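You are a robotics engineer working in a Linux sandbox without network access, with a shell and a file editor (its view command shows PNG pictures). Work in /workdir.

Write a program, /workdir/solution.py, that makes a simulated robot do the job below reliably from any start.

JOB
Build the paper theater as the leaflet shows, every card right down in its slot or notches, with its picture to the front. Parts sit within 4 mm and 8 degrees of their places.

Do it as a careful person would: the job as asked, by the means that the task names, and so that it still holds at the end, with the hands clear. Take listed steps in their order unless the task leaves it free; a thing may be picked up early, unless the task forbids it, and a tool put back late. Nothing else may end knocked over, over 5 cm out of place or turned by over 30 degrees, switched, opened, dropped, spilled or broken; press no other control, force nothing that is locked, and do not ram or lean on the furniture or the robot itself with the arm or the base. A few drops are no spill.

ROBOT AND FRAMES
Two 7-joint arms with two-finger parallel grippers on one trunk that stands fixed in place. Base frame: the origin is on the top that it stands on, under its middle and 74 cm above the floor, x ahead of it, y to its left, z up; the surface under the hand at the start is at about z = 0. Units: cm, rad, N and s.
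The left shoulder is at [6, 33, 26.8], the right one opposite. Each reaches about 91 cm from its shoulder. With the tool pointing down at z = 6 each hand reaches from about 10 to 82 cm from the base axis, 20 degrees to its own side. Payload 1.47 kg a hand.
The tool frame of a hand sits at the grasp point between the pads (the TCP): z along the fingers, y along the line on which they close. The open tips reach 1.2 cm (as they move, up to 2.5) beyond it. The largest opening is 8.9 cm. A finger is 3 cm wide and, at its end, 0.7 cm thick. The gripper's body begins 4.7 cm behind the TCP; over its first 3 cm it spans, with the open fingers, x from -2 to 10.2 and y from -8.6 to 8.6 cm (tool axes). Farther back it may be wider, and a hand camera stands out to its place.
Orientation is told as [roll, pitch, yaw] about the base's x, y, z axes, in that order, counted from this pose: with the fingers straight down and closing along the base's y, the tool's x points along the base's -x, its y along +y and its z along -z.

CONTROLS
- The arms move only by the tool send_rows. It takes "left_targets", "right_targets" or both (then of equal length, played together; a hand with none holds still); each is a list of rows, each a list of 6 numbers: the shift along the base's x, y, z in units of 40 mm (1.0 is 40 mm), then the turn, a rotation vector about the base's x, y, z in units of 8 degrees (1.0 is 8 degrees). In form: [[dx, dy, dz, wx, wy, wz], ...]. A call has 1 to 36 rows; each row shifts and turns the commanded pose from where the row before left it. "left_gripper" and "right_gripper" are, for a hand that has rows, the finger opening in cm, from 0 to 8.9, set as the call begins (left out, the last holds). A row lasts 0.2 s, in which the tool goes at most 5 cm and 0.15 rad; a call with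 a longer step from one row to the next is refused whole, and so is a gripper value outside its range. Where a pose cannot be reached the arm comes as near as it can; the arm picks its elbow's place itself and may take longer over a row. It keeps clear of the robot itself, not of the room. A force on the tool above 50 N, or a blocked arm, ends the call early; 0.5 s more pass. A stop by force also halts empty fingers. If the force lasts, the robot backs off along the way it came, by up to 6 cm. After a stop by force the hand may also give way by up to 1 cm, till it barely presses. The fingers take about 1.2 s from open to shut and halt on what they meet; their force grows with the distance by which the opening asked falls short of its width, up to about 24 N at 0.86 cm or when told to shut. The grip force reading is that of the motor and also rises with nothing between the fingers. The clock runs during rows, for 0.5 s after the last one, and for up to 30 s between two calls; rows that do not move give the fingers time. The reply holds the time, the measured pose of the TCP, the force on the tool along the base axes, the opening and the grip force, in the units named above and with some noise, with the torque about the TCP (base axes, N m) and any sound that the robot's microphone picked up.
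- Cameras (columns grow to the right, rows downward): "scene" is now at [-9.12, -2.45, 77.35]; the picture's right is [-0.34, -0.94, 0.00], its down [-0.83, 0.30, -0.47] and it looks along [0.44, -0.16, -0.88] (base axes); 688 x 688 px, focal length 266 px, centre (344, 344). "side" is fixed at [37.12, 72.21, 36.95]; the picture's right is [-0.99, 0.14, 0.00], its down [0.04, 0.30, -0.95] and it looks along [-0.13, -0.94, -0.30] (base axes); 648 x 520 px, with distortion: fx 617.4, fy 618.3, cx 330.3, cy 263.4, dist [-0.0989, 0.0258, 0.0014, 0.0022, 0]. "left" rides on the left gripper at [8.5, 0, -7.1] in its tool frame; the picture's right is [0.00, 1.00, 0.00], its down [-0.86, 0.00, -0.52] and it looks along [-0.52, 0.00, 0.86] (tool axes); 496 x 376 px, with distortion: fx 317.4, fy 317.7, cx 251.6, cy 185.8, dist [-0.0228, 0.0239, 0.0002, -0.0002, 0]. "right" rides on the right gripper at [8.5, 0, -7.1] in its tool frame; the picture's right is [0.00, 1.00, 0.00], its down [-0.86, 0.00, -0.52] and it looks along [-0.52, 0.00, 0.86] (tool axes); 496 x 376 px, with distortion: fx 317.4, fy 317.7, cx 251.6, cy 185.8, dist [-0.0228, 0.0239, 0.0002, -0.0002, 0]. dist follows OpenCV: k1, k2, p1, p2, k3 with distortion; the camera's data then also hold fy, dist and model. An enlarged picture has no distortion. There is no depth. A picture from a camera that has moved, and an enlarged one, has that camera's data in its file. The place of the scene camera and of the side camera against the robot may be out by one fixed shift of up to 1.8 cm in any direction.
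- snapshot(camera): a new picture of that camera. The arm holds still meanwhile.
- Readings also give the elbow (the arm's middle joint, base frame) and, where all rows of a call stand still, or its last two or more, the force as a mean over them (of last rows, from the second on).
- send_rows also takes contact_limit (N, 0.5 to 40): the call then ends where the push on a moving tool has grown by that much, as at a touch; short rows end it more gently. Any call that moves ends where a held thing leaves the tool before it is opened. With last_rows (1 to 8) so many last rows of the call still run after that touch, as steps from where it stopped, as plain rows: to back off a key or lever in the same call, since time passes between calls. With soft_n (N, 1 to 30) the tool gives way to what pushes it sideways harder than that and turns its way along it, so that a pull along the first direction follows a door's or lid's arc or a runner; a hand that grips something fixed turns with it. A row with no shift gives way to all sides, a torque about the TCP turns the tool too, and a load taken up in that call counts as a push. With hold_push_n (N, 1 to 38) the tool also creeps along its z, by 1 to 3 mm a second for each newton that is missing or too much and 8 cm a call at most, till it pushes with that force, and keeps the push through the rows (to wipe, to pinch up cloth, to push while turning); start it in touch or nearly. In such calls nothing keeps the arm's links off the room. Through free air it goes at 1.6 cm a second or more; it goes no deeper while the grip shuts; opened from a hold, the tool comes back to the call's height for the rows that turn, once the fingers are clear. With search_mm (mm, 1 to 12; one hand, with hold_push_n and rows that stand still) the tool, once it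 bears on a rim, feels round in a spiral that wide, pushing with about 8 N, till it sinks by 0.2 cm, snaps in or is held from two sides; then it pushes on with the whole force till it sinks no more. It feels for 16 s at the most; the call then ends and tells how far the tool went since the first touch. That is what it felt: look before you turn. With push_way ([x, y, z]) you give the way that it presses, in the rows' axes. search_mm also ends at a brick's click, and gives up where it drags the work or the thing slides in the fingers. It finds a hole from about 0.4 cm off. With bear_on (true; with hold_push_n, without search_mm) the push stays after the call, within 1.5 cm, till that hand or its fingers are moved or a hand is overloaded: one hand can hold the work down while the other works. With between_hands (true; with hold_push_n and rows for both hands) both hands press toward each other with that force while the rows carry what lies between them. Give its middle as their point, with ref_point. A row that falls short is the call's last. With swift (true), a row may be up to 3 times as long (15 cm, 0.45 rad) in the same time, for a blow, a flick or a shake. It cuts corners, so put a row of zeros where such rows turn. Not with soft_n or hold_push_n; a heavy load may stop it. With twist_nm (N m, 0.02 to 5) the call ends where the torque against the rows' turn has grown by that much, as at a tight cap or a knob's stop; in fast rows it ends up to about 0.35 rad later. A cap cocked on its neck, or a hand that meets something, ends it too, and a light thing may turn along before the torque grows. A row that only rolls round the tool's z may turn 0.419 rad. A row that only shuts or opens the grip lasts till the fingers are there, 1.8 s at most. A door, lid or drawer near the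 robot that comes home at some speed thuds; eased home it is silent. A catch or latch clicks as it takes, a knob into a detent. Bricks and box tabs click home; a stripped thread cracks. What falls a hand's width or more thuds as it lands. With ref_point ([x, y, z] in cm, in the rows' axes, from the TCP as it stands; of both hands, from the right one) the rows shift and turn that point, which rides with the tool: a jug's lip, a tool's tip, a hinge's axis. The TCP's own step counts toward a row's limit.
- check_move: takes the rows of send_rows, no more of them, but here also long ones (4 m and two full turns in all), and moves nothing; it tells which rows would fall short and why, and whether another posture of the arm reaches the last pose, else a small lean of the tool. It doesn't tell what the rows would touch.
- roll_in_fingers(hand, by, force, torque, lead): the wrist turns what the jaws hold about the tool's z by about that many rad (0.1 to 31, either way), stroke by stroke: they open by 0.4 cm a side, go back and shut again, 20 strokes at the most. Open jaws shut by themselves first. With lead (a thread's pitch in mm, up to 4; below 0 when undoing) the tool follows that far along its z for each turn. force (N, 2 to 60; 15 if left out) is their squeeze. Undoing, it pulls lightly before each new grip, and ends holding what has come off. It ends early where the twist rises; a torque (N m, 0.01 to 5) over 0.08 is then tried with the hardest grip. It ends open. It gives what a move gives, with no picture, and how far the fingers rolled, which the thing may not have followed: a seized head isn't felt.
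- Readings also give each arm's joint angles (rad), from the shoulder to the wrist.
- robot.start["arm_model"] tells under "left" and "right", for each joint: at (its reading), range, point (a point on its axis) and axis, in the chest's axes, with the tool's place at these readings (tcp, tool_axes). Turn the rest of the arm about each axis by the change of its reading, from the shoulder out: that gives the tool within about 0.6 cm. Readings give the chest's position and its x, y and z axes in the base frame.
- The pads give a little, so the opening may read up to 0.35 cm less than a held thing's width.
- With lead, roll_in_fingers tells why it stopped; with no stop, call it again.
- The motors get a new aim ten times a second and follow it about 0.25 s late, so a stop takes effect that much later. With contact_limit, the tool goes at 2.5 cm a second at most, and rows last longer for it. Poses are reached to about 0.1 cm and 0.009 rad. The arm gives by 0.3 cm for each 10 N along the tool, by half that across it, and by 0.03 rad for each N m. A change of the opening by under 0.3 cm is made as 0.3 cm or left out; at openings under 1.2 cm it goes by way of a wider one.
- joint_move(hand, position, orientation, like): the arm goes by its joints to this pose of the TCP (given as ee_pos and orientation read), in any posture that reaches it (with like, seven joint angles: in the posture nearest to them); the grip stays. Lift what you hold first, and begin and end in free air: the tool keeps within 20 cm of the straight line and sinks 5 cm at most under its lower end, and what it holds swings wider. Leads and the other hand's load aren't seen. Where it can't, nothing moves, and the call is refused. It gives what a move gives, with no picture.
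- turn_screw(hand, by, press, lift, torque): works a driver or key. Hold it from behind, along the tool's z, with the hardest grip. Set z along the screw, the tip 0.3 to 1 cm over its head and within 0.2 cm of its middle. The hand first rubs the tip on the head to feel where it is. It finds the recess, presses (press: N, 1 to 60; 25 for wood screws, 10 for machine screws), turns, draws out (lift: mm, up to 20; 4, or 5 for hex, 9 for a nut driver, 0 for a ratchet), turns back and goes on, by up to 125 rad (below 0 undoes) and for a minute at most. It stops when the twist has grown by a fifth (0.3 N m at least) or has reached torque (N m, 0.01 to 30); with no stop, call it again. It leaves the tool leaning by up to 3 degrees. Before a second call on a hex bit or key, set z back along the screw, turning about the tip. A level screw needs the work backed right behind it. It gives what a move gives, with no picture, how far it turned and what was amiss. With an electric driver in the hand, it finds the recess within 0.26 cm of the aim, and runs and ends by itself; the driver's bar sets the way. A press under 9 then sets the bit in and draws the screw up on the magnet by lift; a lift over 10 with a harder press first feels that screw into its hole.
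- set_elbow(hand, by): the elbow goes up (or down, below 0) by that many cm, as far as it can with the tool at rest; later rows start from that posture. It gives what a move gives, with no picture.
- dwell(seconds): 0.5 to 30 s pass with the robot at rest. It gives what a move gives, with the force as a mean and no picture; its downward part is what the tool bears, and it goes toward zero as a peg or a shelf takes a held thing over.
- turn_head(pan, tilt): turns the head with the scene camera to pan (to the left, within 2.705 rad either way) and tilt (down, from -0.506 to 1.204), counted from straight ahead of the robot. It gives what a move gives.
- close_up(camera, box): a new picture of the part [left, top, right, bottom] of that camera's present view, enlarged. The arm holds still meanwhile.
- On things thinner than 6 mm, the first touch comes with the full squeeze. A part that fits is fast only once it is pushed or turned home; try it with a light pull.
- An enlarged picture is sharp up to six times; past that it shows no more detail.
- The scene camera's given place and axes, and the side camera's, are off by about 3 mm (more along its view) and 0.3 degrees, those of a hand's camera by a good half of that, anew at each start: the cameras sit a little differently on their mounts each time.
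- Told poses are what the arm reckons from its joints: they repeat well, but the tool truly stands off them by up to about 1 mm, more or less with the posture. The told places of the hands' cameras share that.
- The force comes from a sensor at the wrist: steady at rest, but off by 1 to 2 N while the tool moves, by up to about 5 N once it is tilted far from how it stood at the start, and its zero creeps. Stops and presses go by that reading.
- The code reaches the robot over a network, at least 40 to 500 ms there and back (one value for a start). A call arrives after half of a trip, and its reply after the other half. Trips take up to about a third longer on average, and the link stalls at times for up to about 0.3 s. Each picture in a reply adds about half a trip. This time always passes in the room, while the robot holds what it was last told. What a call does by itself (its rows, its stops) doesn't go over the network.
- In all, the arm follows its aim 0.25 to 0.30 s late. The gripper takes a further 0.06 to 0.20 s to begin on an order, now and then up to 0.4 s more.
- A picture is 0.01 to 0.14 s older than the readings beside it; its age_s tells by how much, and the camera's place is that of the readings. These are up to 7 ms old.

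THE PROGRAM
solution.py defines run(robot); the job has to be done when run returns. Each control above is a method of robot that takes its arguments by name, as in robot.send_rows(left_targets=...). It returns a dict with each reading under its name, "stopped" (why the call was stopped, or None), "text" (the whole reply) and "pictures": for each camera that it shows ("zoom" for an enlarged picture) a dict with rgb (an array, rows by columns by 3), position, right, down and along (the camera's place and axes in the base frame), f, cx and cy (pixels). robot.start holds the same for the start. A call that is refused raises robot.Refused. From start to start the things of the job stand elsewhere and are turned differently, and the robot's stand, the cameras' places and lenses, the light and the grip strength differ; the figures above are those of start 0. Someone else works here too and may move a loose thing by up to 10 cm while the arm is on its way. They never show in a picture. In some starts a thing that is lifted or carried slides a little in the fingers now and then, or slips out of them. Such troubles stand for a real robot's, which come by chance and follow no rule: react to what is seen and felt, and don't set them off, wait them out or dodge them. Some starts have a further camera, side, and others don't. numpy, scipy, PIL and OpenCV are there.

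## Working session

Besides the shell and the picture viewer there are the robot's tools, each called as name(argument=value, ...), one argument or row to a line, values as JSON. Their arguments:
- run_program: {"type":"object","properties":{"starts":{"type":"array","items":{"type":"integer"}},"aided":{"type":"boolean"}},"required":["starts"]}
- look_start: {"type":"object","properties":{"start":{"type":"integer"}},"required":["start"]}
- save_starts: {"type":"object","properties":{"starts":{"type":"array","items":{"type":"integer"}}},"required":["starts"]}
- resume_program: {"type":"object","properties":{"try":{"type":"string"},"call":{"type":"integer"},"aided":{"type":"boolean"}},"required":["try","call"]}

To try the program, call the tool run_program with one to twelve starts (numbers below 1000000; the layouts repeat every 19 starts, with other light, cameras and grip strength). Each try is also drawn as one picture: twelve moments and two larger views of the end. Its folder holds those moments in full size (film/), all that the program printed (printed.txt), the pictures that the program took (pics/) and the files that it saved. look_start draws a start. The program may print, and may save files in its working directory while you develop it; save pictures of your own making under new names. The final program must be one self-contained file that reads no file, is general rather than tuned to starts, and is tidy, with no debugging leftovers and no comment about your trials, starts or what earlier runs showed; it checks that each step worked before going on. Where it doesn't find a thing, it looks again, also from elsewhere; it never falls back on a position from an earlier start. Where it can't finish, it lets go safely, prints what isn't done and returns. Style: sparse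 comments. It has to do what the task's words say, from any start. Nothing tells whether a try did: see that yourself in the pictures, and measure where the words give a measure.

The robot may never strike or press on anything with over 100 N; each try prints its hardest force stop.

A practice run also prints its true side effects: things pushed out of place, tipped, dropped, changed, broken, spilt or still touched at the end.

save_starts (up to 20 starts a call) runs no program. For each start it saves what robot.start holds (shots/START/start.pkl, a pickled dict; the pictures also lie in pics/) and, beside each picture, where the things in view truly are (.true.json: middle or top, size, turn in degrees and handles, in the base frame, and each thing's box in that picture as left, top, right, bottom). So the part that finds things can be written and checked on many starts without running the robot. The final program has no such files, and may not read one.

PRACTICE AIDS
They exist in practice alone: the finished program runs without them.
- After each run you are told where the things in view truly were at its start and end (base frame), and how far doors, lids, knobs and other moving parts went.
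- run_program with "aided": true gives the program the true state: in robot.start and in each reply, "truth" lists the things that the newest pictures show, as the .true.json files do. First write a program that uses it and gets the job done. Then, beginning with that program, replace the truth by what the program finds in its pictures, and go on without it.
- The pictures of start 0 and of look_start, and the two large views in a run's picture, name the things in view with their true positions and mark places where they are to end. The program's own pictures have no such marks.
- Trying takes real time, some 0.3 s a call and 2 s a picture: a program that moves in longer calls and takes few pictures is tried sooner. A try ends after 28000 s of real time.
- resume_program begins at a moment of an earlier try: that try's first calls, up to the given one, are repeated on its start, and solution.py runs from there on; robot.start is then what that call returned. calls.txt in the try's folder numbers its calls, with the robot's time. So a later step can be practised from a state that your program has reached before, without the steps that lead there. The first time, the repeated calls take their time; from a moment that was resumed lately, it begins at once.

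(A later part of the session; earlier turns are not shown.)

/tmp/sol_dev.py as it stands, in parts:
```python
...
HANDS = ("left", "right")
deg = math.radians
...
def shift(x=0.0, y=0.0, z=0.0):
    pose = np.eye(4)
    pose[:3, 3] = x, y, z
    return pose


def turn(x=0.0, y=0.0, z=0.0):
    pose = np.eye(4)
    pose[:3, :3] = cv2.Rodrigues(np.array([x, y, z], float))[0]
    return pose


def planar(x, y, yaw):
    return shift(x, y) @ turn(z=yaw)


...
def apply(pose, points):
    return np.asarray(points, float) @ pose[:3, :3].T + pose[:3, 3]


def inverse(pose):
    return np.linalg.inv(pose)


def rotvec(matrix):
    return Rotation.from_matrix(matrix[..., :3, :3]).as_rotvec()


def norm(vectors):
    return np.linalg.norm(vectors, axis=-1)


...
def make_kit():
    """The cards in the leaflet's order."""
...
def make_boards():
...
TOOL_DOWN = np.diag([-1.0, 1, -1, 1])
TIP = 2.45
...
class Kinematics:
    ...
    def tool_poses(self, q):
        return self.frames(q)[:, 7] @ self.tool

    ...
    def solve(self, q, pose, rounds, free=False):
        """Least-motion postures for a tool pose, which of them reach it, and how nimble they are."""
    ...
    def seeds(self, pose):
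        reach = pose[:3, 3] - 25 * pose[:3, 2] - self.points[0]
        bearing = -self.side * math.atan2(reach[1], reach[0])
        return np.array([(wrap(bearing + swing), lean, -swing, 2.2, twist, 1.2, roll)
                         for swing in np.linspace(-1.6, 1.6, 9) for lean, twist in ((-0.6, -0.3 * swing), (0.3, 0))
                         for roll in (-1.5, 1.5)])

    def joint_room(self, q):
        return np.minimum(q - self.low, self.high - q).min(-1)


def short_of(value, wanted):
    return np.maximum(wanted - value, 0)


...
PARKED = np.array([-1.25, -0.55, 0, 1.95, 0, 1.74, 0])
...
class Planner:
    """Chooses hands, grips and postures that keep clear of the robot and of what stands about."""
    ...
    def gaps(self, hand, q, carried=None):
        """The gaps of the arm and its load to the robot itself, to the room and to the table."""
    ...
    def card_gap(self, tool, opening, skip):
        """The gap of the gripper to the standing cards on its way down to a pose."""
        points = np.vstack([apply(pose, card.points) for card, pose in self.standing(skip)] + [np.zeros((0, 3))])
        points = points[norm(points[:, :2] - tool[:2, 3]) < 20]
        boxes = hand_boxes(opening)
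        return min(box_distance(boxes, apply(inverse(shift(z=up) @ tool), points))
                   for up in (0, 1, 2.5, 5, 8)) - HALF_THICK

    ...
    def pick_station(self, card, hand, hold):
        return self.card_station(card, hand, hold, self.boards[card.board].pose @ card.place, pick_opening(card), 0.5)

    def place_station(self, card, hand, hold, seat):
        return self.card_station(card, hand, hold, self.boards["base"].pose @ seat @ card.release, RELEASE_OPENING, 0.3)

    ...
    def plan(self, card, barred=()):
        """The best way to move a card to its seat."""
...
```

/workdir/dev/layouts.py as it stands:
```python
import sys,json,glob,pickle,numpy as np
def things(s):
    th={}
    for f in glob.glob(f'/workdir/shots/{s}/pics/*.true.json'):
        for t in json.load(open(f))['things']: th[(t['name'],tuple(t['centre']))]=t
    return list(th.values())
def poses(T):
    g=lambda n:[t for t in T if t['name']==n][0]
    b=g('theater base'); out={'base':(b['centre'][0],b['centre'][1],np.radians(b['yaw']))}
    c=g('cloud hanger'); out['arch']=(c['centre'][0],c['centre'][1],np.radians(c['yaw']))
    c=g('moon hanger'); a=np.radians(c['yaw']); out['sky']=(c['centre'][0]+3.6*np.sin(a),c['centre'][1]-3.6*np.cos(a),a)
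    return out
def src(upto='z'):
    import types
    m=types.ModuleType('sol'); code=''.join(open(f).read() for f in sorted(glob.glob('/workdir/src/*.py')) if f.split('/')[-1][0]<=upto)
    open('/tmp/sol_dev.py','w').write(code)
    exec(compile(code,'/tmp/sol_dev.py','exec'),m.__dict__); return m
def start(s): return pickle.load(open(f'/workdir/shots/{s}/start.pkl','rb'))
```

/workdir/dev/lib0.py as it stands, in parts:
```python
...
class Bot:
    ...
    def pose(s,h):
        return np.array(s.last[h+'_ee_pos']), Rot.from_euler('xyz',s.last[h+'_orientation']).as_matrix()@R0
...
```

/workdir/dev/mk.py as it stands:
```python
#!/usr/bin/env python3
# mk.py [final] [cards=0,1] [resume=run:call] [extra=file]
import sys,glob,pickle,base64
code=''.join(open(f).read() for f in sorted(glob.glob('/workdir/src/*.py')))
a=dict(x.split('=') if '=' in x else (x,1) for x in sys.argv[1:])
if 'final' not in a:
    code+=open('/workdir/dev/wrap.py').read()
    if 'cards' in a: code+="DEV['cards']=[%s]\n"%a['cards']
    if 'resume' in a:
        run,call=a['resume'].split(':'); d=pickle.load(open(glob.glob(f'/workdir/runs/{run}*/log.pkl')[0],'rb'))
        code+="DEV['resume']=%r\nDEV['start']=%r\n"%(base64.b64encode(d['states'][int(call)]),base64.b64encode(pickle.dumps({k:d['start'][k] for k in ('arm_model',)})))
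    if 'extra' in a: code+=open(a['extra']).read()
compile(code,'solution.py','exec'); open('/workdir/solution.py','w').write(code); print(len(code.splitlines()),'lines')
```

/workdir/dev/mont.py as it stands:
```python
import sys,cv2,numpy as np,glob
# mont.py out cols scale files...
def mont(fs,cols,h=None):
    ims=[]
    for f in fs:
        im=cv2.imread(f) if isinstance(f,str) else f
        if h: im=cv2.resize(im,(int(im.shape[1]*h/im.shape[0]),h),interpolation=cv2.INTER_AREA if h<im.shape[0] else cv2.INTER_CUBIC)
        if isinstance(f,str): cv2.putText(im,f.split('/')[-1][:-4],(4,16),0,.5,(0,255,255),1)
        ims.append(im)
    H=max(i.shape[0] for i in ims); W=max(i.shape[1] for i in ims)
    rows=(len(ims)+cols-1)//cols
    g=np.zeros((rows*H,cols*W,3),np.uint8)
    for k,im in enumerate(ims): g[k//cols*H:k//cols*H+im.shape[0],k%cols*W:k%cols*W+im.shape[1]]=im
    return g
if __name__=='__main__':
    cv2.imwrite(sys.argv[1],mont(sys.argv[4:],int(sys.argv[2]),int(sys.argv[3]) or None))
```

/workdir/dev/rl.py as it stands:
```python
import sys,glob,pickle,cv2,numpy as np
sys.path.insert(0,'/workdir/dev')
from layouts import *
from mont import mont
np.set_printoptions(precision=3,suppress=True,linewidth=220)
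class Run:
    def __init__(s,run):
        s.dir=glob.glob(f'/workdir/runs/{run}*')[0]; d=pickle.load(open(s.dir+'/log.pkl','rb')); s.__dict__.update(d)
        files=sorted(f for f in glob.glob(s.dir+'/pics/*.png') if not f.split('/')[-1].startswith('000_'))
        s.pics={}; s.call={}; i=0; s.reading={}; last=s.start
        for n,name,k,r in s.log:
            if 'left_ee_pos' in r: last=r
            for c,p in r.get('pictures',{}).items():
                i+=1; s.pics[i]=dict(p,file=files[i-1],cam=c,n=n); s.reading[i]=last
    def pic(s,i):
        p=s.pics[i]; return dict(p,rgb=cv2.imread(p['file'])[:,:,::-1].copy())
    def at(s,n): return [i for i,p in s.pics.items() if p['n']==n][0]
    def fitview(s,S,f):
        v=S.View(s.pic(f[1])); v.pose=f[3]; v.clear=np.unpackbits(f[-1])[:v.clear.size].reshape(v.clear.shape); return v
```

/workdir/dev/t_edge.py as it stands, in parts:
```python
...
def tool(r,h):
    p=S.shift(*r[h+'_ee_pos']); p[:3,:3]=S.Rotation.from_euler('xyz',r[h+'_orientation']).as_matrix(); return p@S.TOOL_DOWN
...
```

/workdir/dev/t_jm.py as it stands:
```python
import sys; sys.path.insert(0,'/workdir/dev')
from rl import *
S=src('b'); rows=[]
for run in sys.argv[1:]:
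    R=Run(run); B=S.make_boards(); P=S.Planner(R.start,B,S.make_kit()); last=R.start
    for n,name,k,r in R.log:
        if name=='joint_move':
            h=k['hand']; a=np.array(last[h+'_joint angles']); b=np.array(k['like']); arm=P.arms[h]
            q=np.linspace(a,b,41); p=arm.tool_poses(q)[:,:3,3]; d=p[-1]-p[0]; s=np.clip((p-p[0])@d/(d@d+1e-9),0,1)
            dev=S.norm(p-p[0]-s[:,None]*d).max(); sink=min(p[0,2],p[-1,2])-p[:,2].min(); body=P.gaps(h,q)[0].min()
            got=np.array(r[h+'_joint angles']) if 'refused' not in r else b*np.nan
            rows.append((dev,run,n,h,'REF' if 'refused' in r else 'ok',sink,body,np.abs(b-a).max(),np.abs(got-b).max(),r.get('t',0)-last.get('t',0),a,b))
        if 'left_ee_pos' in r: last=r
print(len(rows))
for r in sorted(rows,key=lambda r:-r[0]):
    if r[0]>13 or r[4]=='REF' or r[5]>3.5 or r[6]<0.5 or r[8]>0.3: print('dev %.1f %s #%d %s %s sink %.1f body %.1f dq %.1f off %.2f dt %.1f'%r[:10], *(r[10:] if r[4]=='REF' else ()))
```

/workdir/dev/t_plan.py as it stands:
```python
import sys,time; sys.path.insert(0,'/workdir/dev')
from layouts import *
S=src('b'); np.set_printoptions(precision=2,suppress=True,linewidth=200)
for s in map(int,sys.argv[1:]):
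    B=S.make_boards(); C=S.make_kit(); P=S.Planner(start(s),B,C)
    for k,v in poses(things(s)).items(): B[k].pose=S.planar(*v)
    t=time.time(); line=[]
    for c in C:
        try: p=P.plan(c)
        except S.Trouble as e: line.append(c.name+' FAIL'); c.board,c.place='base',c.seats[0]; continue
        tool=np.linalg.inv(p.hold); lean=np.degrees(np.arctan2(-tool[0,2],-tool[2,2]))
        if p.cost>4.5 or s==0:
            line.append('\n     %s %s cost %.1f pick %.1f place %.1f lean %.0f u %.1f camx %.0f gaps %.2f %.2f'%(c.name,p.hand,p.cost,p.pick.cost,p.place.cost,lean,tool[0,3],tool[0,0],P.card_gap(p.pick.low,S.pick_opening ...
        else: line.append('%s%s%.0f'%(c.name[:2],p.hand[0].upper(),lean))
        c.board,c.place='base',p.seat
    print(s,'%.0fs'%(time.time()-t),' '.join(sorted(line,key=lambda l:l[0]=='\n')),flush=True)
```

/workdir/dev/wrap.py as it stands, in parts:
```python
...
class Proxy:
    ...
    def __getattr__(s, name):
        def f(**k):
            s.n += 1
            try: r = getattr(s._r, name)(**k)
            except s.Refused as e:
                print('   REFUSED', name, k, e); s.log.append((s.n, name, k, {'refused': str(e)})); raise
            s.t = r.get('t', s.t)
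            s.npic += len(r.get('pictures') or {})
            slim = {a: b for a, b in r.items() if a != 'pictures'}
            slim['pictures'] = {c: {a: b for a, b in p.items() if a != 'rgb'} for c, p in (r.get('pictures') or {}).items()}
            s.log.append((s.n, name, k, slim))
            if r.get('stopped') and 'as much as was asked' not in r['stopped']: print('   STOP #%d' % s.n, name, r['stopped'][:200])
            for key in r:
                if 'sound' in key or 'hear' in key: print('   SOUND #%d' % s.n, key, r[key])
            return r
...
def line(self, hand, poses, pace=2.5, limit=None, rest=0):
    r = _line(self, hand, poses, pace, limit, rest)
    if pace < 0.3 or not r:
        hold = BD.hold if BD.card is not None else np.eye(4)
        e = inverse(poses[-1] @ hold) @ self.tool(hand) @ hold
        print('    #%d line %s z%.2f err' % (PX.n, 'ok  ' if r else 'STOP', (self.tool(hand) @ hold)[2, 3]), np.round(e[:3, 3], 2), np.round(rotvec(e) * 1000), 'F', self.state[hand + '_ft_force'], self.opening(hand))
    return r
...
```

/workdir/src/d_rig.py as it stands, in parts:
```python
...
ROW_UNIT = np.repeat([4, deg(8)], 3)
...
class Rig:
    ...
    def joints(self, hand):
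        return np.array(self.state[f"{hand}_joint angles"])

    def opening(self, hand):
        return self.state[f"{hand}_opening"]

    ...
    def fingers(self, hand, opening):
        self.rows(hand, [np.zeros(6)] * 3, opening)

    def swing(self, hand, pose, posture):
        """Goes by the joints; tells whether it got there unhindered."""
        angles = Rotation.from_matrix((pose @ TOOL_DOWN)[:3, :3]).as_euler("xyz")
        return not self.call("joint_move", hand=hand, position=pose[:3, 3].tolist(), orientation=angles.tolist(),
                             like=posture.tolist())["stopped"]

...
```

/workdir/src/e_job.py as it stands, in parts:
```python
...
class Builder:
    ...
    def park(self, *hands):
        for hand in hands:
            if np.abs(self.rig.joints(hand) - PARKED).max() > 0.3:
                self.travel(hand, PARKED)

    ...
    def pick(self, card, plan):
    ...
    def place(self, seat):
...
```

```bash
cd /workdir && export OMP_NUM_THREADS=1 OPENBLAS_NUM_THREADS=1 && python3 dev/t_jm.py 009_start0 009_start3 009_start4 009_start5 008_start11
```

```text
242
dev 36.1 009_start5 #318 left REF sink 0.0 body 3.1 dq 2.3 off nan dt -760.3 [-1.204 -0.55  -0.03   1.95  -0.014  1.742  0.016] [ 1.146  0.406  0.1    1.549  0.12   0.97  -0.617]
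dev 36.1 009_start5 #320 left REF sink 0.0 body 3.1 dq 2.3 off nan dt -760.3 [-1.204 -0.55  -0.03   1.95  -0.014  1.742  0.016] [ 1.146  0.405  0.1    1.549  0.12   0.969 -0.617]
dev 36.1 009_start5 #324 left REF sink 0.0 body 3.1 dq 2.3 off nan dt -760.3 [-1.204 -0.55  -0.03   1.95  -0.014  1.742  0.016] [ 1.146  0.405  0.1    1.55   0.12   0.969 -0.617]
dev 36.1 009_start5 #322 left REF sink 0.0 body 3.1 dq 2.3 off nan dt -760.3 [-1.204 -0.55  -0.03   1.95  -0.014  1.742  0.016] [ 1.146  0.405  0.1    1.55   0.12   0.969 -0.617]
dev 36.1 009_start5 #326 left REF sink 0.0 body 3.1 dq 2.3 off nan dt -760.3 [-1.204 -0.55  -0.03   1.95  -0.014  1.742  0.016] [ 1.146  0.405  0.1    1.55   0.12   0.969 -0.617]
dev 35.8 009_start5 #282 right ok sink 0.0 body 2.7 dq 2.5 off 0.04 dt 4.1
dev 35.8 009_start5 #272 right ok sink 0.0 body 2.6 dq 2.5 off 0.03 dt 4.5
dev 28.8 009_start0 #113 left ok sink 0.0 body 15.0 dq 2.8 off 0.04 dt 4.4
dev 28.7 009_start0 #171 left ok sink 0.0 body 15.0 dq 2.2 off 0.04 dt 3.9
dev 28.6 009_start0 #19 right ok sink 0.6 body 7.4 dq 2.8 off 0.01 dt 4.4
dev 28.4 009_start0 #221 left ok sink 0.0 body 12.5 dq 2.3 off 0.04 dt 5.7
dev 27.0 009_start4 #74 right ok sink 0.0 body 3.8 dq 2.7 off 0.04 dt 4.7
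dev 26.7 009_start0 #27 left ok sink 0.0 body 15.0 dq 2.3 off 0.05 dt 4.3
dev 25.8 009_start0 #409 left ok sink 0.0 body 15.0 dq 2.2 off 0.05 dt 3.9
dev 24.6 009_start3 #65 right ok sink 0.0 body 14.4 dq 2.6 off 0.04 dt 4.1
dev 24.1 009_start3 #25 right ok sink 0.0 body 15.0 dq 2.3 off 0.18 dt 3.4
dev 23.7 009_start0 #342 left ok sink 0.0 body 15.0 dq 1.9 off 0.04 dt 3.7
dev 23.4 009_start0 #272 left ok sink 0.0 body 15.0 dq 2.1 off 0.04 dt 3.4
dev 23.4 009_start0 #299 left ok sink 0.0 body 15.0 dq 2.1 off 0.04 dt 3.3
dev 23.2 009_start4 #36 right ok sink 0.0 body 11.4 dq 2.4 off 0.02 dt 3.6
dev 22.7 009_start3 #2 right ok sink 0.0 body 15.0 dq 2.4 off 0.05 dt 3.5
dev 22.4 009_start5 #116 left ok sink 0.0 body 15.0 dq 2.1 off 0.04 dt 3.7
dev 21.6 009_start4 #12 left ok sink 0.0 body 15.0 dq 2.0 off 0.07 dt 3.3
dev 21.6 009_start0 #12 left ok sink 0.0 body 15.0 dq 2.0 off 0.04 dt 3.3
dev 21.5 008_start11 #138 left ok sink 0.0 body 15.0 dq 2.4 off 0.05 dt 4.3
dev 21.5 009_start5 #108 right ok sink 0.0 body 7.6 dq 2.6 off 0.04 dt 4.2
dev 21.3 009_start5 #109 left ok sink 0.0 body 15.0 dq 2.1 off 0.09 dt 3.5
dev 21.3 009_start5 #8 left ok sink 0.0 body 15.0 dq 2.3 off 0.18 dt 3.7
dev 21.3 009_start5 #92 right ok sink 0.0 body 6.9 dq 2.6 off 0.04 dt 3.8
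dev 21.1 009_start4 #2 right ok sink 0.0 body 15.0 dq 2.4 off 0.04 dt 3.6
dev 21.0 009_start3 #147 right ok sink 0.0 body 15.0 dq 2.4 off 0.04 dt 3.5
dev 20.9 009_start3 #124 right ok sink 0.0 body 15.0 dq 2.4 off 0.04 dt 3.6
dev 20.9 009_start3 #170 right ok sink 0.0 body 15.0 dq 2.4 off 0.05 dt 3.5
dev 20.9 009_start5 #174 left ok sink 0.0 body 15.0 dq 2.1 off 0.04 dt 3.5
dev 20.9 009_start3 #193 right ok sink 0.0 body 15.0 dq 2.4 off 0.04 dt 3.6
dev 20.5 009_start5 #203 right ok sink 0.0 body 15.0 dq 1.9 off 0.04 dt 3.5
dev 20.5 008_start11 #1 right ok sink 0.0 body 15.0 dq 2.1 off 0.05 dt 3.7
dev 20.4 009_start5 #25 right ok sink 0.0 body 15.0 dq 2.3 off 0.07 dt 3.7
dev 20.1 009_start5 #247 right ok sink 0.0 body 15.0 dq 2.2 off 0.05 dt 3.7
dev 19.9 008_start11 #113 right ok sink 0.0 body 15.0 dq 2.0 off 0.04 dt 3.6
dev 19.6 009_start4 #104 left ok sink 0.0 body 9.8 dq 1.7 off 0.03 dt 4.1
dev 19.6 009_start4 #102 left ok sink 0.0 body 9.7 dq 1.7 off 0.04 dt 3.2
dev 19.6 009_start4 #34 left ok sink 0.0 body 9.8 dq 1.7 off 0.05 dt 3.2
dev 19.6 009_start4 #109 left ok sink 0.0 body 9.8 dq 1.7 off 0.04 dt 4.0
dev 19.6 009_start5 #23 left ok sink 0.0 body 9.8 dq 1.7 off 0.04 dt 3.4
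dev 19.6 009_start3 #197 right ok sink 0.0 body 8.3 dq 2.4 off 0.07 dt 5.2
dev 19.6 009_start3 #174 right ok sink 0.0 body 8.3 dq 2.4 off 0.03 dt 5.8
dev 19.6 009_start0 #42 left ok sink 0.0 body 9.8 dq 1.7 off 0.04 dt 3.3
dev 19.6 009_start5 #94 right ok sink 0.0 body 8.3 dq 2.4 off 0.05 dt 5.1
dev 19.6 009_start3 #128 right ok sink 0.0 body 8.3 dq 2.4 off 0.04 dt 5.1
dev 19.6 009_start3 #151 right ok sink 0.0 body 8.3 dq 2.4 off 0.06 dt 5.1
dev 19.6 009_start5 #284 right ok sink 0.0 body 8.3 dq 2.4 off 0.05 dt 5.0
dev 19.6 009_start5 #225 left ok sink 0.0 body 15.0 dq 2.0 off 0.05 dt 4.7
dev 19.6 009_start4 #91 left ok sink 0.0 body 9.8 dq 1.7 off 0.04 dt 3.9
dev 19.6 009_start0 #307 left ok sink 0.0 body 8.3 dq 2.4 off 0.07 dt 3.8
dev 19.6 009_start3 #23 left ok sink 0.0 body 9.8 dq 1.7 off 0.04 dt 3.0
dev 19.6 009_start4 #107 left ok sink 0.0 body 9.8 dq 1.7 off 0.04 dt 3.2
dev 19.6 009_start4 #99 left ok sink 0.0 body 9.8 dq 1.7 off 0.03 dt 4.8
dev 19.5 009_start0 #280 left ok sink 0.0 body 8.3 dq 2.4 off 0.03 dt 4.4
dev 19.5 009_start5 #305 right ok sink 0.0 body 8.3 dq 2.4 off 0.07 dt 5.6
dev 18.8 009_start5 #271 left ok sink 0.0 body 15.0 dq 1.9 off 0.04 dt 3.8
dev 18.8 009_start5 #145 right ok sink 0.0 body 15.0 dq 1.9 off 0.05 dt 4.1
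dev 18.7 009_start5 #317 right ok sink 0.0 body 15.0 dq 2.7 off 0.05 dt 4.7
dev 18.4 009_start3 #8 left ok sink 0.0 body 15.0 dq 2.3 off 0.01 dt 3.6
dev 18.4 009_start5 #303 right ok sink 0.0 body 15.0 dq 2.7 off 0.04 dt 4.0
dev 17.8 008_start11 #63 left ok sink 0.0 body 15.0 dq 1.9 off 0.04 dt 3.7
dev 17.7 009_start3 #95 left ok sink 0.0 body 15.0 dq 2.1 off 0.05 dt 3.3
dev 17.0 009_start4 #11 right ok sink 0.0 body 15.0 dq 1.8 off 0.05 dt 4.0
dev 16.9 009_start0 #11 right ok sink 0.0 body 15.0 dq 1.8 off 0.05 dt 4.7
dev 16.9 009_start4 #8 right ok sink 0.0 body 15.0 dq 1.9 off 0.08 dt 7.8
dev 16.9 009_start0 #8 right ok sink 0.0 body 15.0 dq 1.9 off 0.07 dt 9.2
dev 16.4 009_start0 #142 right ok sink 0.0 body 15.0 dq 1.7 off 0.04 dt 4.0
dev 16.3 009_start5 #2 right ok sink 0.0 body 15.0 dq 2.5 off 0.05 dt 3.7
dev 16.1 009_start0 #195 right ok sink 0.0 body 15.0 dq 2.8 off 0.05 dt 4.2
dev 16.1 009_start0 #22 right ok sink 0.6 body 6.7 dq 5.5 off 0.02 dt 8.3
dev 15.9 009_start0 #231 right ok sink 0.0 body 7.2 dq 1.8 off 0.02 dt 3.0
dev 15.7 009_start4 #89 left ok sink 0.0 body 15.0 dq 2.3 off 0.05 dt 3.7
dev 15.3 009_start0 #44 right ok sink 0.0 body 15.0 dq 2.3 off 0.01 dt 3.5
dev 15.2 009_start4 #88 left REF sink 0.0 body 5.4 dq 2.7 off nan dt -169.4 [ 0.572 -0.016  0.145  1.29  -0.298  1.714  2.302] [ 0.647 -0.863  0.051  2.744 -2.493 -0.941  1.945]
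dev 14.9 009_start0 #243 right ok sink 0.0 body 13.0 dq 2.7 off 0.04 dt 4.0
dev 14.8 009_start0 #385 right ok sink 0.0 body 14.9 dq 1.8 off 0.04 dt 3.0
dev 14.8 009_start5 #213 left ok sink 0.0 body 8.3 dq 1.9 off 0.00 dt 3.2
dev 14.4 009_start0 #306 right ok sink 0.0 body 15.0 dq 2.3 off 0.05 dt 4.3
dev 14.4 009_start0 #279 right ok sink 0.0 body 15.0 dq 2.3 off 0.05 dt 4.1
dev 14.4 009_start0 #276 right ok sink 0.0 body 15.0 dq 2.3 off 0.01 dt 5.9
dev 14.4 009_start0 #303 right ok sink 0.0 body 15.0 dq 2.3 off 0.00 dt 5.9
dev 13.9 009_start0 #244 left ok sink 0.0 body 15.0 dq 1.7 off 0.00 dt 3.7
dev 13.9 009_start0 #143 left ok sink 0.0 body 15.0 dq 1.8 off 0.01 dt 3.1
dev 13.8 009_start4 #95 left REF sink 0.0 body 6.7 dq 1.9 off nan dt -182.0 [ 0.607 -0.284  0.215  1.461 -0.813  1.038  0.269] [ 0.817 -0.849 -0.044  2.725 -2.606 -0.876  2.073]
dev 13.6 009_start0 #84 right ok sink 0.0 body 15.0 dq 1.7 off 0.05 dt 3.5
dev 13.6 009_start0 #352 right ok sink 0.0 body 9.6 dq 1.8 off 0.02 dt 3.2
dev 13.3 009_start0 #386 left ok sink 0.0 body 15.0 dq 1.7 off 0.03 dt 3.7
dev 13.1 009_start5 #126 right ok sink 0.0 body 9.5 dq 3.4 off 0.01 dt 5.1
dev 3.3 009_start5 #281 right REF sink 0.0 body 2.7 dq 2.7 off nan dt -661.5 [ 1.237  0.581  0.033  1.215 -0.014  1.349 -0.328] [0.488 0.539 0.159 0.808 0.409 2.307 2.416]
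```

```bash
cd /workdir && export OMP_NUM_THREADS=1 OPENBLAS_NUM_THREADS=1 && cat > dev/x_jm.py <<'E'
def _run(robot):
    b = Builder(robot); rig = b.rig
    def tr(hand, goal, n):
        goal = np.array(goal); a = rig.joints(hand)
        for i, q in enumerate(np.linspace(a, goal, n + 1)[1:]):
            try:
                rig.swing(hand, b.planner.arms[hand].tool_poses(q[None])[0], q); print(hand, i, n, 'ok', rig.joints(hand), rig.opening(hand), 't', PX.t)
            except Trouble as e:
                print(hand, i, n, 'refused', b.planner.gaps(hand, q[None])[0])
                p = b.planner.arms[hand].tool_poses(q[None])[0]; s = rig.tool(hand)
                row = np.r_[p[:3, 3] - s[:3, 3], rotvec(p @ inverse(s))] / ROW_UNIT
                print(robot.check_move(**{hand + '_targets': [row.tolist()]})['text'][:600])
    if robot.start['t'] < 300:
        tr('left', [0.647, -0.863, 0.051, 2.744, -2.493, -0.941, 1.945], 6)
    else:
        tr('right', [0.488, 0.539, 0.159, 0.808, 0.409, 2.307, 2.416], 4)
        tr('right', PARKED, 2)
        tr('left', [1.146, 0.406, 0.1, 1.549, 0.12, 0.97, -0.617], 4)
E
python3 dev/mk.py resume=009_start4:73 extra=dev/x_jm.py; sed -n 84,90p runs/009_start4/calls.txt | cut -c1-200
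```

```text
1384 lines
84 166.2 s joint_move
85 167.1 s send_rows
86 167.3 s close_up
87 169.4 s joint_move
88 173.1 s joint_move
89 173.2 s close_up
90 177.0 s joint_move
```

resume_program(
  try="009_start4",
  call=87,
)

```text
start 4: the program ran to its end; ended at 176 s after 9 calls; force stops 0; side effects: theater hills is still touched; picture: runs/010_start4/film.png
truly, at the start (base frame, cm): theater base middle [14.4, 0.3, 1.1], turned 89.0 degrees; night sky card middle [33.4, -24.6, 7.5], turned -79.0 degrees; hill card middle [31.1, 26.6, 4.3], turned -104.0 degrees; pine tree card middle [27.1, -31.1, 5.2], turned -79.0 degrees; cottage card middle [23.1, 24.6, 4.4], turned -104.0 degrees; hedgehog card middle [25.3, -21.7, 3.2], turned -79.0 degrees; toadstool card middle [25.4, 33.3, 3.6], turned -104.0 degrees; fence card middle [19.1, -27.3, 2.4], turned -79.0 degrees; stage arch middle [34.8, 25.7, 7.5], turned -104.0 degrees; notched rail middle [20.6, 29.3, 2.2], turned -104.0 degrees; notched rail middle [22.6, -26.6, 2.2], turned -79.0 degrees; moon hanger middle [29.7, -25.3, 4.0], turned -79.0 degrees; cloud hanger middle [27.6, 27.5, 3.3], turned -104.0 degrees; black dauber middle [35.3, 48.5, 3.9], turned -105.0 degrees; pink dauber middle [35.3, 55.5, 3.9], turned -65.0 degrees; mini mister middle [28.3, 48.5, 4.1], turned -90.0 degrees
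truly, at the end (base frame, cm): theater base middle [14.4, 0.3, 1.1], turned 89.0 degrees; night sky card middle [8.4, 0.4, 7.7], turned 89.0 degrees; hill card middle [42.3, -7.7, 60.5], turned 165.0 degrees; pine tree card middle [27.1, -31.1, 5.2], turned -79.0 degrees; cottage card middle [23.1, 24.6, 4.4], turned -104.0 degrees; hedgehog card middle [25.3, -21.7, 3.2], turned -79.0 degrees; toadstool card middle [25.4, 33.3, 3.6], turned -104.0 degrees; fence card middle [19.1, -27.3, 2.4], turned -79.0 degrees; stage arch middle [34.9, 25.7, 7.5], turned -104.0 degrees; notched rail middle [20.6, 29.3, 2.2], turned -104.0 degrees; notched rail middle [22.6, -26.6, 2.2], turned -79.0 degrees; moon hanger middle [29.7, -25.3, 4.0], turned -79.0 degrees; cloud hanger middle [27.6, 27.5, 3.3], turned -104.0 degrees; flower page middle [12.8, -70.3, 1.5], turned -92.0 degrees; heart page middle [3.8, -70.3, 1.5], turned -88.0 degrees
left 0 6 ok [ 0.555 -0.162  0.152  1.539 -0.66   1.264  2.243] 0.29 t 170.8
left 1 6 ok [ 0.539 -0.3    0.164  1.772 -1.009  0.833  2.176] 0.67 t 172.4
left 2 6 ok [ 0.579 -0.443  0.115  2.021 -1.391  0.37   2.124] 0.29 t 173.8
left 3 6 ok [ 0.67  -0.581  0.049  2.269 -1.744 -0.033  2.032] 0.29 t 175.2
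   REFUSED joint_move {'hand': 'left', 'position': [23.0865701885012, -1.886008014276797, 38.71999451128525], 'orientation': [-0.026356724347737392, 1.1065412542301774, 1.9806711528798389], 'like': [0.6345000000000001, -0.7218333333333333, 0.06666666666666667, 2.501666666666667, -2.127166666666666, -0.49849999999999994, 2.0045]} it found no way there; nothing moved
left 4 6 refused [13.634]
every row is in reach
   REFUSED joint_move {'hand': 'left', 'position': [10.869282376173174, 10.158819583947334, 25.099444605254902], 'orientation': [0.00012458270154580564, 0.6238343907164268, 1.5634123639181179], 'like': [0.647, -0.863, 0.051, 2.744, -2.493, -0.941, 1.945]} it found no way there; nothing moved
left 5 6 refused [5.393]
every row is in reach
END t175 calls 9 pics 1 cpu 0
```

resume_program(
  try="009_start5",
  call=280,
)

```text
start 5: the program ran to its end; ended at 680 s after 12 calls; force stops 0; side effects: theater rail is still touched; picture: runs/011_start5/film.png
truly, at the start (base frame, cm): theater base middle [37.6, -0.9, 1.1], turned 150.0 degrees; night sky card middle [35.6, -30.6, 7.5], turned -103.0 degrees; hill card middle [36.0, 27.6, 4.3], turned -88.0 degrees; pine tree card middle [27.2, -34.0, 5.2], turned -103.0 degrees; cottage card middle [29.0, 23.4, 4.4], turned -88.0 degrees; hedgehog card middle [29.3, -24.7, 3.2], turned -103.0 degrees; toadstool card middle [28.7, 32.3, 3.6], turned -88.0 degrees; fence card middle [21.3, -27.3, 2.4], turned -103.0 degrees; stage arch middle [39.9, 27.7, 7.5], turned -88.0 degrees; notched rail middle [25.3, 27.2, 2.2], turned -88.0 degrees; notched rail middle [24.8, -28.1, 2.2], turned -103.0 degrees; moon hanger middle [31.8, -29.7, 4.0], turned -103.0 degrees; cloud hanger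 middle [32.4, 27.5, 3.3], turned -88.0 degrees; black dauber middle [45.3, 43.5, 3.9], turned -105.0 degrees; pink dauber middle [45.3, 50.5, 3.9], turned -65.0 degrees; mini mister middle [38.3, 43.5, 4.1], turned -90.0 degrees
truly, at the end (base frame, cm): theater base middle [37.5, -1.0, 1.1], turned 150.0 degrees; night sky card middle [34.5, -6.2, 7.7], turned 150.0 degrees; hill card middle [35.7, -4.2, 4.5], turned 150.0 degrees; pine tree card middle [40.9, -4.3, 5.3], turned 150.0 degrees; cottage card middle [34.0, -0.4, 4.6], turned 150.0 degrees; hedgehog card middle [39.2, -0.6, 3.4], turned 150.0 degrees; toadstool card middle [33.2, 2.8, 3.8], turned 151.0 degrees; fence card middle [39.3, 2.1, 2.6], turned 150.0 degrees; stage arch middle [40.5, 4.1, 7.7], turned 150.0 degrees; notched rail middle [15.3, -60.9, 40.9], turned 108.0 degrees; notched rail middle [24.8, -28.1, 2.2], turned -103.0 degrees; moon hanger middle [31.8, -29.7, 4.0], turned -103.0 degrees; cloud hanger middle [32.4, 27.5, 3.3], turned -88.0 degrees; leaflet middle [63.5, 5.3, 13.3], turned -87.0 degrees; heart page middle [13.8, -75.3, 1.5], turned -88.0 degrees
right 0 4 ok [1.042 0.564 0.073 1.124 0.091 1.581 0.356] 0.28 t 663.4
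right 1 4 ok [0.859 0.565 0.105 1.    0.192 1.834 1.047] 0.28 t 665.1
right 2 4 ok [0.681 0.552 0.117 0.906 0.304 2.072 1.724] 0.28 t 666.9
right 3 4 ok [0.487 0.541 0.161 0.805 0.408 2.309 2.414] 0.28 t 668.6
right 0 2 ok [-0.295 -0.002 -0.005  1.374  0.201  2.028  1.21 ] 0.28 t 671.0
right 1 2 ok [-1.204 -0.548 -0.028  1.95  -0.016  1.742  0.021] 0.28 t 673.4
left 0 4 ok [-0.63  -0.309  0.017  1.847  0.019  1.553 -0.141] 8.84 t 675.1
left 1 4 ok [-0.052 -0.073  0.058  1.751  0.056  1.354 -0.3  ] 8.84 t 677.5
left 2 4 ok [ 0.529  0.171  0.101  1.642  0.08   1.173 -0.452] 8.84 t 679.2
   REFUSED joint_move {'hand': 'left', 'position': [24.932935694445277, -28.032663481139334, 23.83053698518883], 'orientation': [0.0009113661473884038, 0.26125161159573773, 1.3480368298518242], 'like': [1.146, 0.406, 0.1, 1.549, 0.12, 0.97, -0.617]} it found no way there; nothing moved
left 3 4 refused [3.125]
left hand would fall short: row 1 (row 1: the arm would meet the other arm; short by 1.3 cm and 0.017 rad; no clear posture reaches the last pose from here; it does with the tool turned by [-0.262, 0.052, 0.0] rad about the base axes)
END t679 calls 12 pics 1 cpu 0
```

```bash
cd /workdir && export OMP_NUM_THREADS=1 OPENBLAS_NUM_THREADS=1 && cat > /tmp/t1.py <<'E'
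import sys; sys.path.insert(0,'/workdir/dev')
from rl import *
S=src('b'); R=Run('009_start4'); B=S.make_boards(); C=S.make_kit(); P=S.Planner(R.start,B,C)
for k,v in poses(things(4)).items(): B[k].pose=S.planar(*v)
C[0].board,C[0].place='base',C[0].seats[0]
p=P.plan(C[1]); arm=P.arms['left']; print(arm.low,arm.high); print(p.cost,p.pick.cost,p.place.cost,p.place.posture, p.pick.posture)
load=S.apply(p.hold,C[1].points[::5])
q=np.linspace([ 0.572,-0.016,0.145,1.29,-0.298,1.714,2.302],[0.647,-0.863,0.051,2.744,-2.493,-0.941,1.945],13)
print(P.gaps('left',q,load)); print(P.gaps('left',q))
for t in arm.tool_poses(q): print(t[:3,3], (t@p.hold@S.shift(z=4))[:3,3], t[:3,2])
low=p.place.low
qq,reached,_=arm.solve(arm.seeds(low),low,18,free=True)
for x in qq[reached]: print(x, [round(float(g[0]),1) for g in P.gaps('left',x[None])])
E
python3 /tmp/t1.py; python3 dev/t_plan.py 4 3 18 8 6
```

```text
[-3.054 -2.025 -3.054 -0.052 -3.054 -1.658 -3.054] [3.054 2.059 3.054 3.159 3.054 3.107 3.054]
13.50808409382458 0.04616882558484622 13.461915268239734 [ 0.788 -0.848 -0.018  2.725 -2.576 -0.888  2.047] [ 1.011 -0.364 -0.008  2.374 -0.444  1.593  2.426]
(array([15.173, 16.423, 17.375, 18.017, 18.34 , 18.34 , 18.016, 17.373, 16.419, 15.167, 13.634, 10.069,  5.392]), array([18.164, 13.526,  7.635,  3.769,  2.289,  3.364,  6.912, 12.689, 20.325, 24.497, 23.513, 22.447, 21.304]), array([39.018, 43.714, 50.148, 57.192, 58.901, 59.365, 57.13 , 53.026, 47.919, 42.302, 35.115, 26.667, 19.345]))
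(array([15.173, 16.423, 17.375, 18.017, 18.34 , 18.34 , 18.016, 17.373, 16.419, 15.167, 13.634, 11.84 ,  5.392]), array([19.667, 17.174, 15.213, 14.106, 14.703, 16.947, 20.67 , 25.622, 25.394, 24.497, 23.513, 22.447, 21.304]), array([48.72 , 51.413, 54.829, 57.381, 58.901, 59.365, 57.13 , 53.026, 47.919, 42.302, 36.362, 28.807, 22.45 ]))
[45.71   8.266 51.476] [47.162 16.    45.495] [ 0.298  0.129 -0.946]
[49.636  9.424 54.079] [52.896 17.391 49.221] [ 0.528  0.165 -0.833]
[52.209  9.681 57.364] [57.211 17.603 54.215] [ 0.723  0.172 -0.669]
[53.2    8.71  60.597] [59.699 16.086 59.574] [ 0.868  0.129 -0.48 ]
[52.533  6.499 62.97 ] [60.146 12.676 64.227] [ 0.955  0.03  -0.294]
[50.267  3.372 63.763] [58.514  7.66  67.124] [ 0.982 -0.122 -0.145]
[46.57  -0.064 62.482] [54.924  1.74  67.448] [ 0.949 -0.309 -0.058]
[41.688 -3.03  58.963] [49.615 -4.084 64.772] [ 0.863 -0.502 -0.05 ]
[35.92  -4.726 53.416] [42.92  -8.694 59.156] [ 0.733 -0.67  -0.122]
[29.601 -4.48  46.397] [ 35.237 -11.064  51.15 ] [ 0.567 -0.78  -0.263]
[23.086 -1.888 38.72 ] [ 27.01  -10.453  41.71 ] [ 0.38  -0.809 -0.448]
[16.731  3.1   31.321] [18.708 -6.557 32.037] [ 0.185 -0.743 -0.643]
[10.87  10.158 25.099] [10.797  0.426 23.374] [-0.004 -0.584 -0.812]
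[ 1.681 -0.593 -1.076  3.068 -2.802 -0.01   1.802] [-0.3, 3.5, 3.7]
[ 1.655 -0.624 -1.27   3.116 -2.565  0.015  1.349] [-0.3, 3.5, 3.7]
4 9s piR-0 heL-0 toL-15 feR-40 stL0 leL-40 riR-40 moR-0 clR0 
     night sky right cost 4.8 pick 0.0 place 4.8 lean -0 u 0.0 camx 1 gaps 4.56 98.85 
     hill left cost 13.5 pick 0.0 place 13.5 lean 36 u 9.7 camx -1 gaps 0.68 0.16 
     cottage left cost 4.9 pick 1.2 place 2.9 lean 15 u 0.4 camx -1 gaps 1.37 -0.05
3 4s niR0 hiL-36 piR0 heR0 toL-28 feL0 stL0 leL-40 riR0 moR0 clL-28 
     cottage left cost 7.8 pick 1.1 place 4.8 lean -40 u -1.1 camx 1 gaps 1.31 -0.19
18 5s niR0 piR-0 coL-0 heR-0 toL15 stL0 leR-0 riR28 moR0 clL0 
     hill left cost 6.8 pick 2.0 place 4.4 lean 30 u 9.8 camx -1 gaps 0.19 0.08 
     fence right cost 6.3 pick 2.6 place 2.4 lean 28 u 0.8 camx -1 gaps 1.45 -0.04
8 5s niR0 piR-0 coL15 heR0 toL40 feR0 stL0 leL40 riR0 moR0 clR0 
     hill left cost 4.8 pick 0.1 place 4.7 lean -36 u -9.7 camx 1 gaps 0.67 0.15
6 6s niR0 hiL-36 piR-0 coL-0 heR-0 toL0 stL0 leL0 riL-15 moR0 clL0 
     fence right cost 8.1 pick 4.4 place 2.4 lean 28 u 0.8 camx -1 gaps 1.45 -0.04
```

View /workdir/runs/010_start4/film.png

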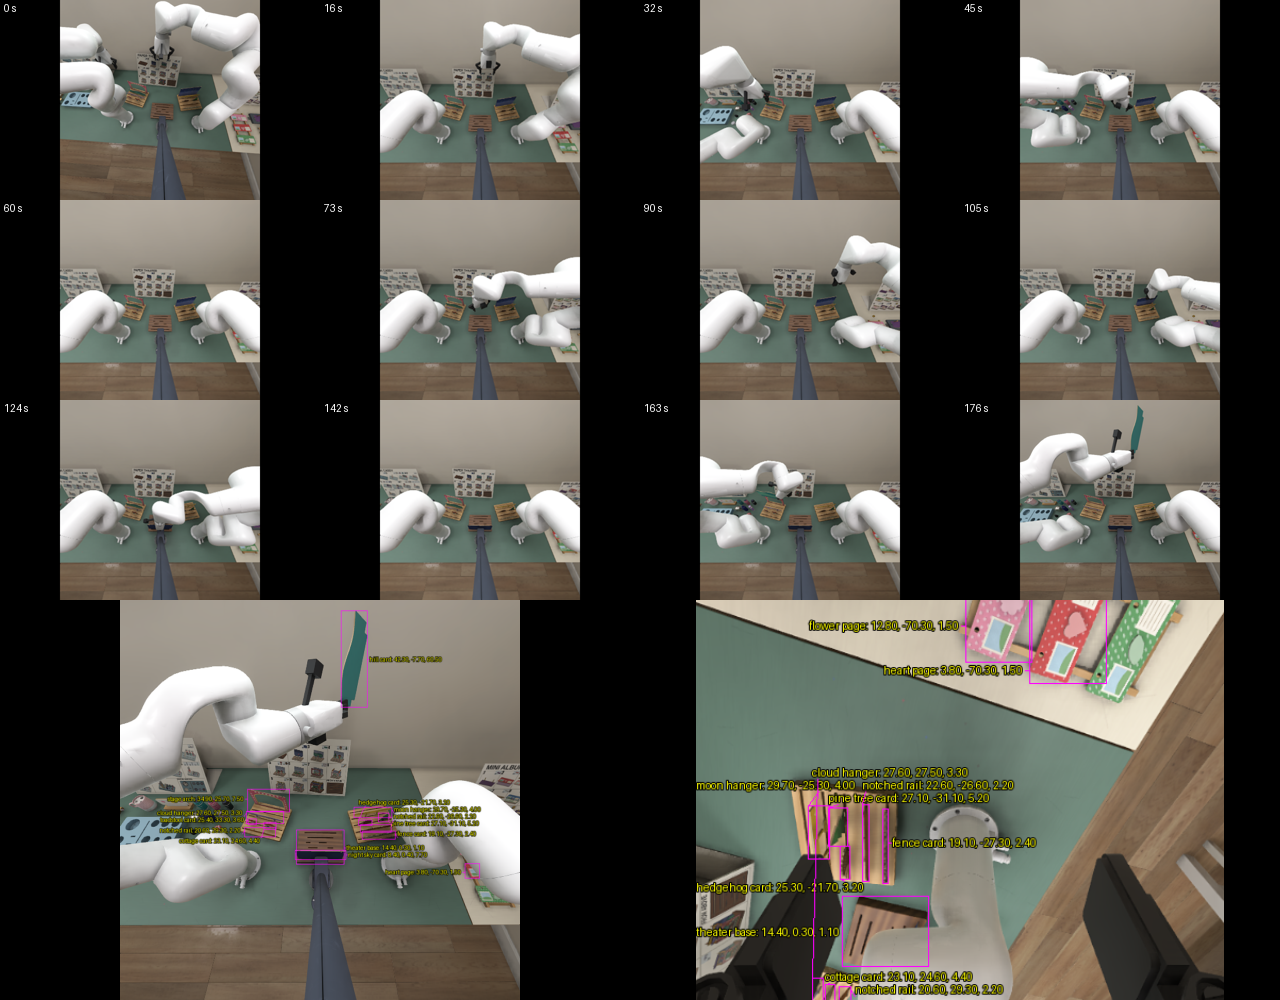

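```bash
cd /workdir && export OMP_NUM_THREADS=1 OPENBLAS_NUM_THREADS=1 && cat > /tmp/t2.py <<'E'
import sys; sys.path.insert(0,'/workdir/dev')
from rl import *
S=src('b'); B=S.make_boards(); C=S.make_kit(); P=S.Planner(start(4),B,C)
for k,v in poses(things(4)).items(): B[k].pose=S.planar(*v)
C[0].board,C[0].place='base',C[0].seats[0]; c=C[1]
rng=np.random.default_rng(0)
for hand in S.HANDS:
  arm=P.arms[hand]
  for side,z in ((-1,4.1),(1,3.7)):
    for u,lean in ((9.1,22),(9.0,25),(8.6,30),(8.3,36)):
      for flip in (0,np.pi):
        tool=S.shift(side*u,0,z)@S.turn(y=side*S.deg(lean))@S.turn(z=flip)@S.TOOL_DOWN@S.shift(z=-S.TIP)
        hold=S.inverse(tool); low=B['base'].pose@c.seats[0]@tool
        seeds=np.vstack([arm.seeds(low),rng.uniform(arm.low,arm.high,(150,7))])
        q,ok,nim=arm.solve(seeds,low,30,free=True); q=q[ok]; nim=nim[ok]
        if not len(q): print(hand,side,u,lean,'none'); continue
        body,room,_=P.gaps(hand,q); sc=np.minimum(body,4)-50*S.short_of(arm.joint_room(q),.25)**2-100*S.short_of(nim,.2)**2; i=sc.argmax()
        print(hand,side,u,lean,'camup' if tool[2,0]>0 else 'camdn','cardgap %.2f'%P.card_gap(low,.8,c),'body %.1f room %.1f nim %.2f'%(body[i],room[i],nim[i]),q[i].round(2),'pick %.1f'%P.pick_station(c,hand,hold).cost)
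E
python3 /tmp/t2.py
```

```text
left -1 9.1 22 camdn cardgap -0.29 body -1.1 room 6.6 nim 0.41 [ 1.39  0.38  0.1   2.   -0.08  1.15 -0.05] pick 12.6
left -1 9.1 22 camup cardgap -0.29 body -1.1 room 6.6 nim 0.36 [ 2.2   0.52 -0.79  1.99  0.32  1.19  2.78] pick 12.6
left -1 9.0 25 camdn cardgap 0.00 body -1.6 room 6.2 nim 0.40 [ 1.37  0.42  0.12  1.94 -0.09  1.22 -0.04] pick 5.0
left -1 9.0 25 camup cardgap 0.00 body -1.6 room 6.2 nim 0.36 [ 2.17  0.56 -0.77  1.93  0.31  1.26  2.78] pick 5.0
left -1 8.6 30 camdn cardgap 0.06 body -2.9 room 5.2 nim 0.36 [ 2.26  0.71 -0.91  1.83  0.42  1.41 -0.45] pick 1.7
left -1 8.6 30 camup cardgap 0.06 body -2.9 room 5.2 nim 0.36 [-0.91 -0.69  2.27  1.83  0.4   1.4   2.71] pick 1.7
left -1 8.3 36 camdn cardgap 0.15 body -3.8 room 3.9 nim 0.41 [ 2.45  1.57 -1.64  1.63  1.08  2.07 -0.91] pick 0.0
left -1 8.3 36 camup cardgap 0.15 body -3.8 room 0.3 nim 0.42 [-0.73 -1.77  1.33  1.61  1.24  2.24  2.16] pick 0.0
left 1 9.1 22 camup cardgap -0.30 body 5.0 room 6.2 nim 0.15 [ 1.92 -0.41 -0.44  2.91  2.6  -0.26 -2.76] pick 12.8
left 1 9.1 22 camdn cardgap -0.30 body 5.0 room 6.2 nim 0.15 [ 1.79 -0.38 -0.44  2.88  2.85 -0.24  0.04] pick 12.8
left 1 9.0 25 camup cardgap -0.08 body 3.7 room 5.7 nim 0.15 [ 1.84 -0.46 -0.36  2.96  2.56 -0.2  -2.71] pick 6.7
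left 1 9.0 25 camdn cardgap -0.08 body 3.7 room 5.8 nim 0.16 [ 1.76 -0.43 -0.4   2.93  2.79 -0.19  0.1 ] pick 6.7
left 1 8.6 30 camup cardgap 0.08 body 1.8 room 4.8 nim 0.14 [ 1.62 -0.46 -0.71  2.98 -2.88 -0.11  2.19] pick 2.0
left 1 8.6 30 camdn cardgap 0.08 body 1.8 room 4.8 nim 0.17 [ 1.69 -0.49 -0.39  2.99  2.81 -0.11  0.03] pick 2.0
left 1 8.3 36 camup cardgap 0.16 body -0.3 room 3.5 nim 0.19 [ 1.66 -0.57 -0.59  3.05  2.95 -0.02  2.8 ] pick 0.0
left 1 8.3 36 camdn cardgap 0.16 body -0.3 room 3.5 nim 0.19 [ 1.65 -0.57 -0.49  3.06  2.86 -0.01 -0.15] pick 0.0
right -1 9.1 22 camdn cardgap -0.29 body 5.4 room 6.6 nim 0.12 [ 1.29 -0.32 -0.24  2.88 -2.71 -0.26 -0.9 ] pick 111.6
right -1 9.1 22 camup cardgap -0.29 body 5.4 room 6.6 nim 0.14 [ 2.   -0.42 -0.41  2.92  2.46 -0.28 -2.47] pick 111.6
right -1 9.0 25 camdn cardgap 0.00 body 4.1 room 6.2 nim 0.15 [ 1.78 -0.42 -0.3   2.93  2.68 -0.2   0.36] pick 104.0
right -1 9.0 25 camup cardgap 0.00 body 4.1 room 6.2 nim 0.13 [ 1.45 -0.37 -0.39  2.91 -2.82 -0.2   2.34] pick 104.0
right -1 8.6 30 camdn cardgap 0.06 body 2.1 room 5.3 nim 0.17 [ 1.65 -0.47 -0.29  2.97  2.86 -0.11  0.07] pick 100.7
right -1 8.6 30 camup cardgap 0.06 body 2.1 room 5.3 nim 0.14 [ 1.57 -0.45 -0.58  2.97 -2.85 -0.11  2.29] pick 100.7
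right -1 8.3 36 camdn cardgap 0.15 body -0.2 room 4.0 nim 0.18 [ 1.6  -0.55 -0.34  3.05  2.89 -0.01 -0.05] pick 99.0
right -1 8.3 36 camup cardgap 0.15 body -0.1 room 4.0 nim 0.17 [ 1.58 -0.56 -0.21  3.07  2.77  0.   -2.96] pick 99.0
right 1 9.1 22 camup cardgap -0.30 body -1.3 room -3.1 nim 0.47 [ 0.42  1.75  1.82  1.84 -1.4   2.14 -2.35] pick 12.8
right 1 9.1 22 camdn cardgap -0.30 body -1.3 room 1.0 nim 0.46 [-2.76 -1.58 -1.45  1.85 -1.28  1.98  0.75] pick 13.2
right 1 9.0 25 camup cardgap -0.08 body -2.1 room 5.8 nim 0.43 [-2.73 -1.38 -1.59  1.81 -1.12  1.85 -2.45] pick 6.7
right 1 9.0 25 camdn cardgap -0.08 body -2.1 room -2.5 nim 0.46 [ 0.45  1.72  1.8   1.78 -1.36  2.15  0.78] pick 6.7
right 1 8.6 30 camup cardgap 0.08 body -3.5 room -1.5 nim 0.44 [-2.64 -1.67 -1.39  1.69 -1.29  2.17 -2.38] pick 2.6
right 1 8.6 30 camdn cardgap 0.08 body -3.5 room -3.7 nim 0.44 [-2.62 -1.77 -1.3   1.69 -1.37  2.26  0.79] pick 2.8
right 1 8.3 36 camup cardgap 0.16 body -4.1 room 3.6 nim 0.35 [ 0.77  0.86  0.92  1.66 -0.55  1.62 -2.8 ] pick 1.5
right 1 8.3 36 camdn cardgap 0.16 body -4.1 room 3.6 nim 0.35 [ 1.    0.7   0.59  1.68 -0.34  1.52  0.18] pick 1.5
```

```bash
cd /workdir && export OMP_NUM_THREADS=1 OPENBLAS_NUM_THREADS=1 && cat > dev/x_jm2.py <<'E'
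def _run(robot):
    b = Builder(robot); rig = b.rig; P = b.planner; hand = 'left'; arm = P.arms[hand]
    b.park(*HANDS); b.boards['base'].pose = planar(14.38, 0.32, deg(89.5)); c = b.cards[1]
    rig.fingers(hand, 0.3)
    def tr(goal, n):
        goal = np.array(goal); a = rig.joints(hand)
        for i, q in enumerate(np.linspace(a, goal, n + 1)[1:]):
            p = arm.tool_poses(q[None])[0]
            try:
                getattr(robot._r, 'joint_move')
                rig.swing(hand, p, q); print(' ', i, n, 'ok', rig.joints(hand))
            except Trouble as e:
                ok = rig.line(hand, [p]); print(' ', i, n, 'refused', q, '\n     line', ok, rig.joints(hand), norm((rig.tool(hand) - p)[:3, 3]))
    for u, lean in ((8.6, 30), (9.0, 25), (8.3, 36)):
        tool = shift(u, 0, 3.7) @ turn(y=deg(lean)) @ TOOL_DOWN @ shift(z=-TIP)
        st = P.place_station(c, hand, inverse(tool), c.seats[0]); print('STATION', u, lean, st.cost, st.posture)
        if st.posture is None: continue
        if lean == 30:
            tr(np.r_[0.9, -0.4, 0, 2.2, st.posture[4], 0.3, st.posture[6]], 3)
        tr(st.posture, 3)
        s = rig.tool(hand); rows = [np.r_[(st.low[:3, 3] - s[:3, 3]) / 10, 0, 0, 0] / ROW_UNIT] * 10
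        print(robot.check_move(left_targets=np.array(rows).tolist())['text'][:400])
        for z in (10, 5, 2, 0):
            p = shift(z=z) @ st.low
            ok = rig.line(hand, [p], 1.0, 10, 1); e = inverse(p) @ rig.tool(hand); print('  z', z, ok, rig.joints(hand), e[:3, 3], rotvec(e) * 1000)
        rig.line(hand, [shift(z=19) @ st.low], 1.5); print('  up', rig.joints(hand))
    tr(PARKED, 4)
E
python3 dev/mk.py extra=dev/x_jm2.py; sed -i "s/print('   REFUSED', name, k, e)/print('   REFUSED #%d' % s.n, name, k.get('hand'), np.round(k.get('like', 0), 2), e)/" dev/wrap.py; python3 dev/mk.py extra=dev/x_jm2.py
```

```text
1391 lines
1391 lines
```

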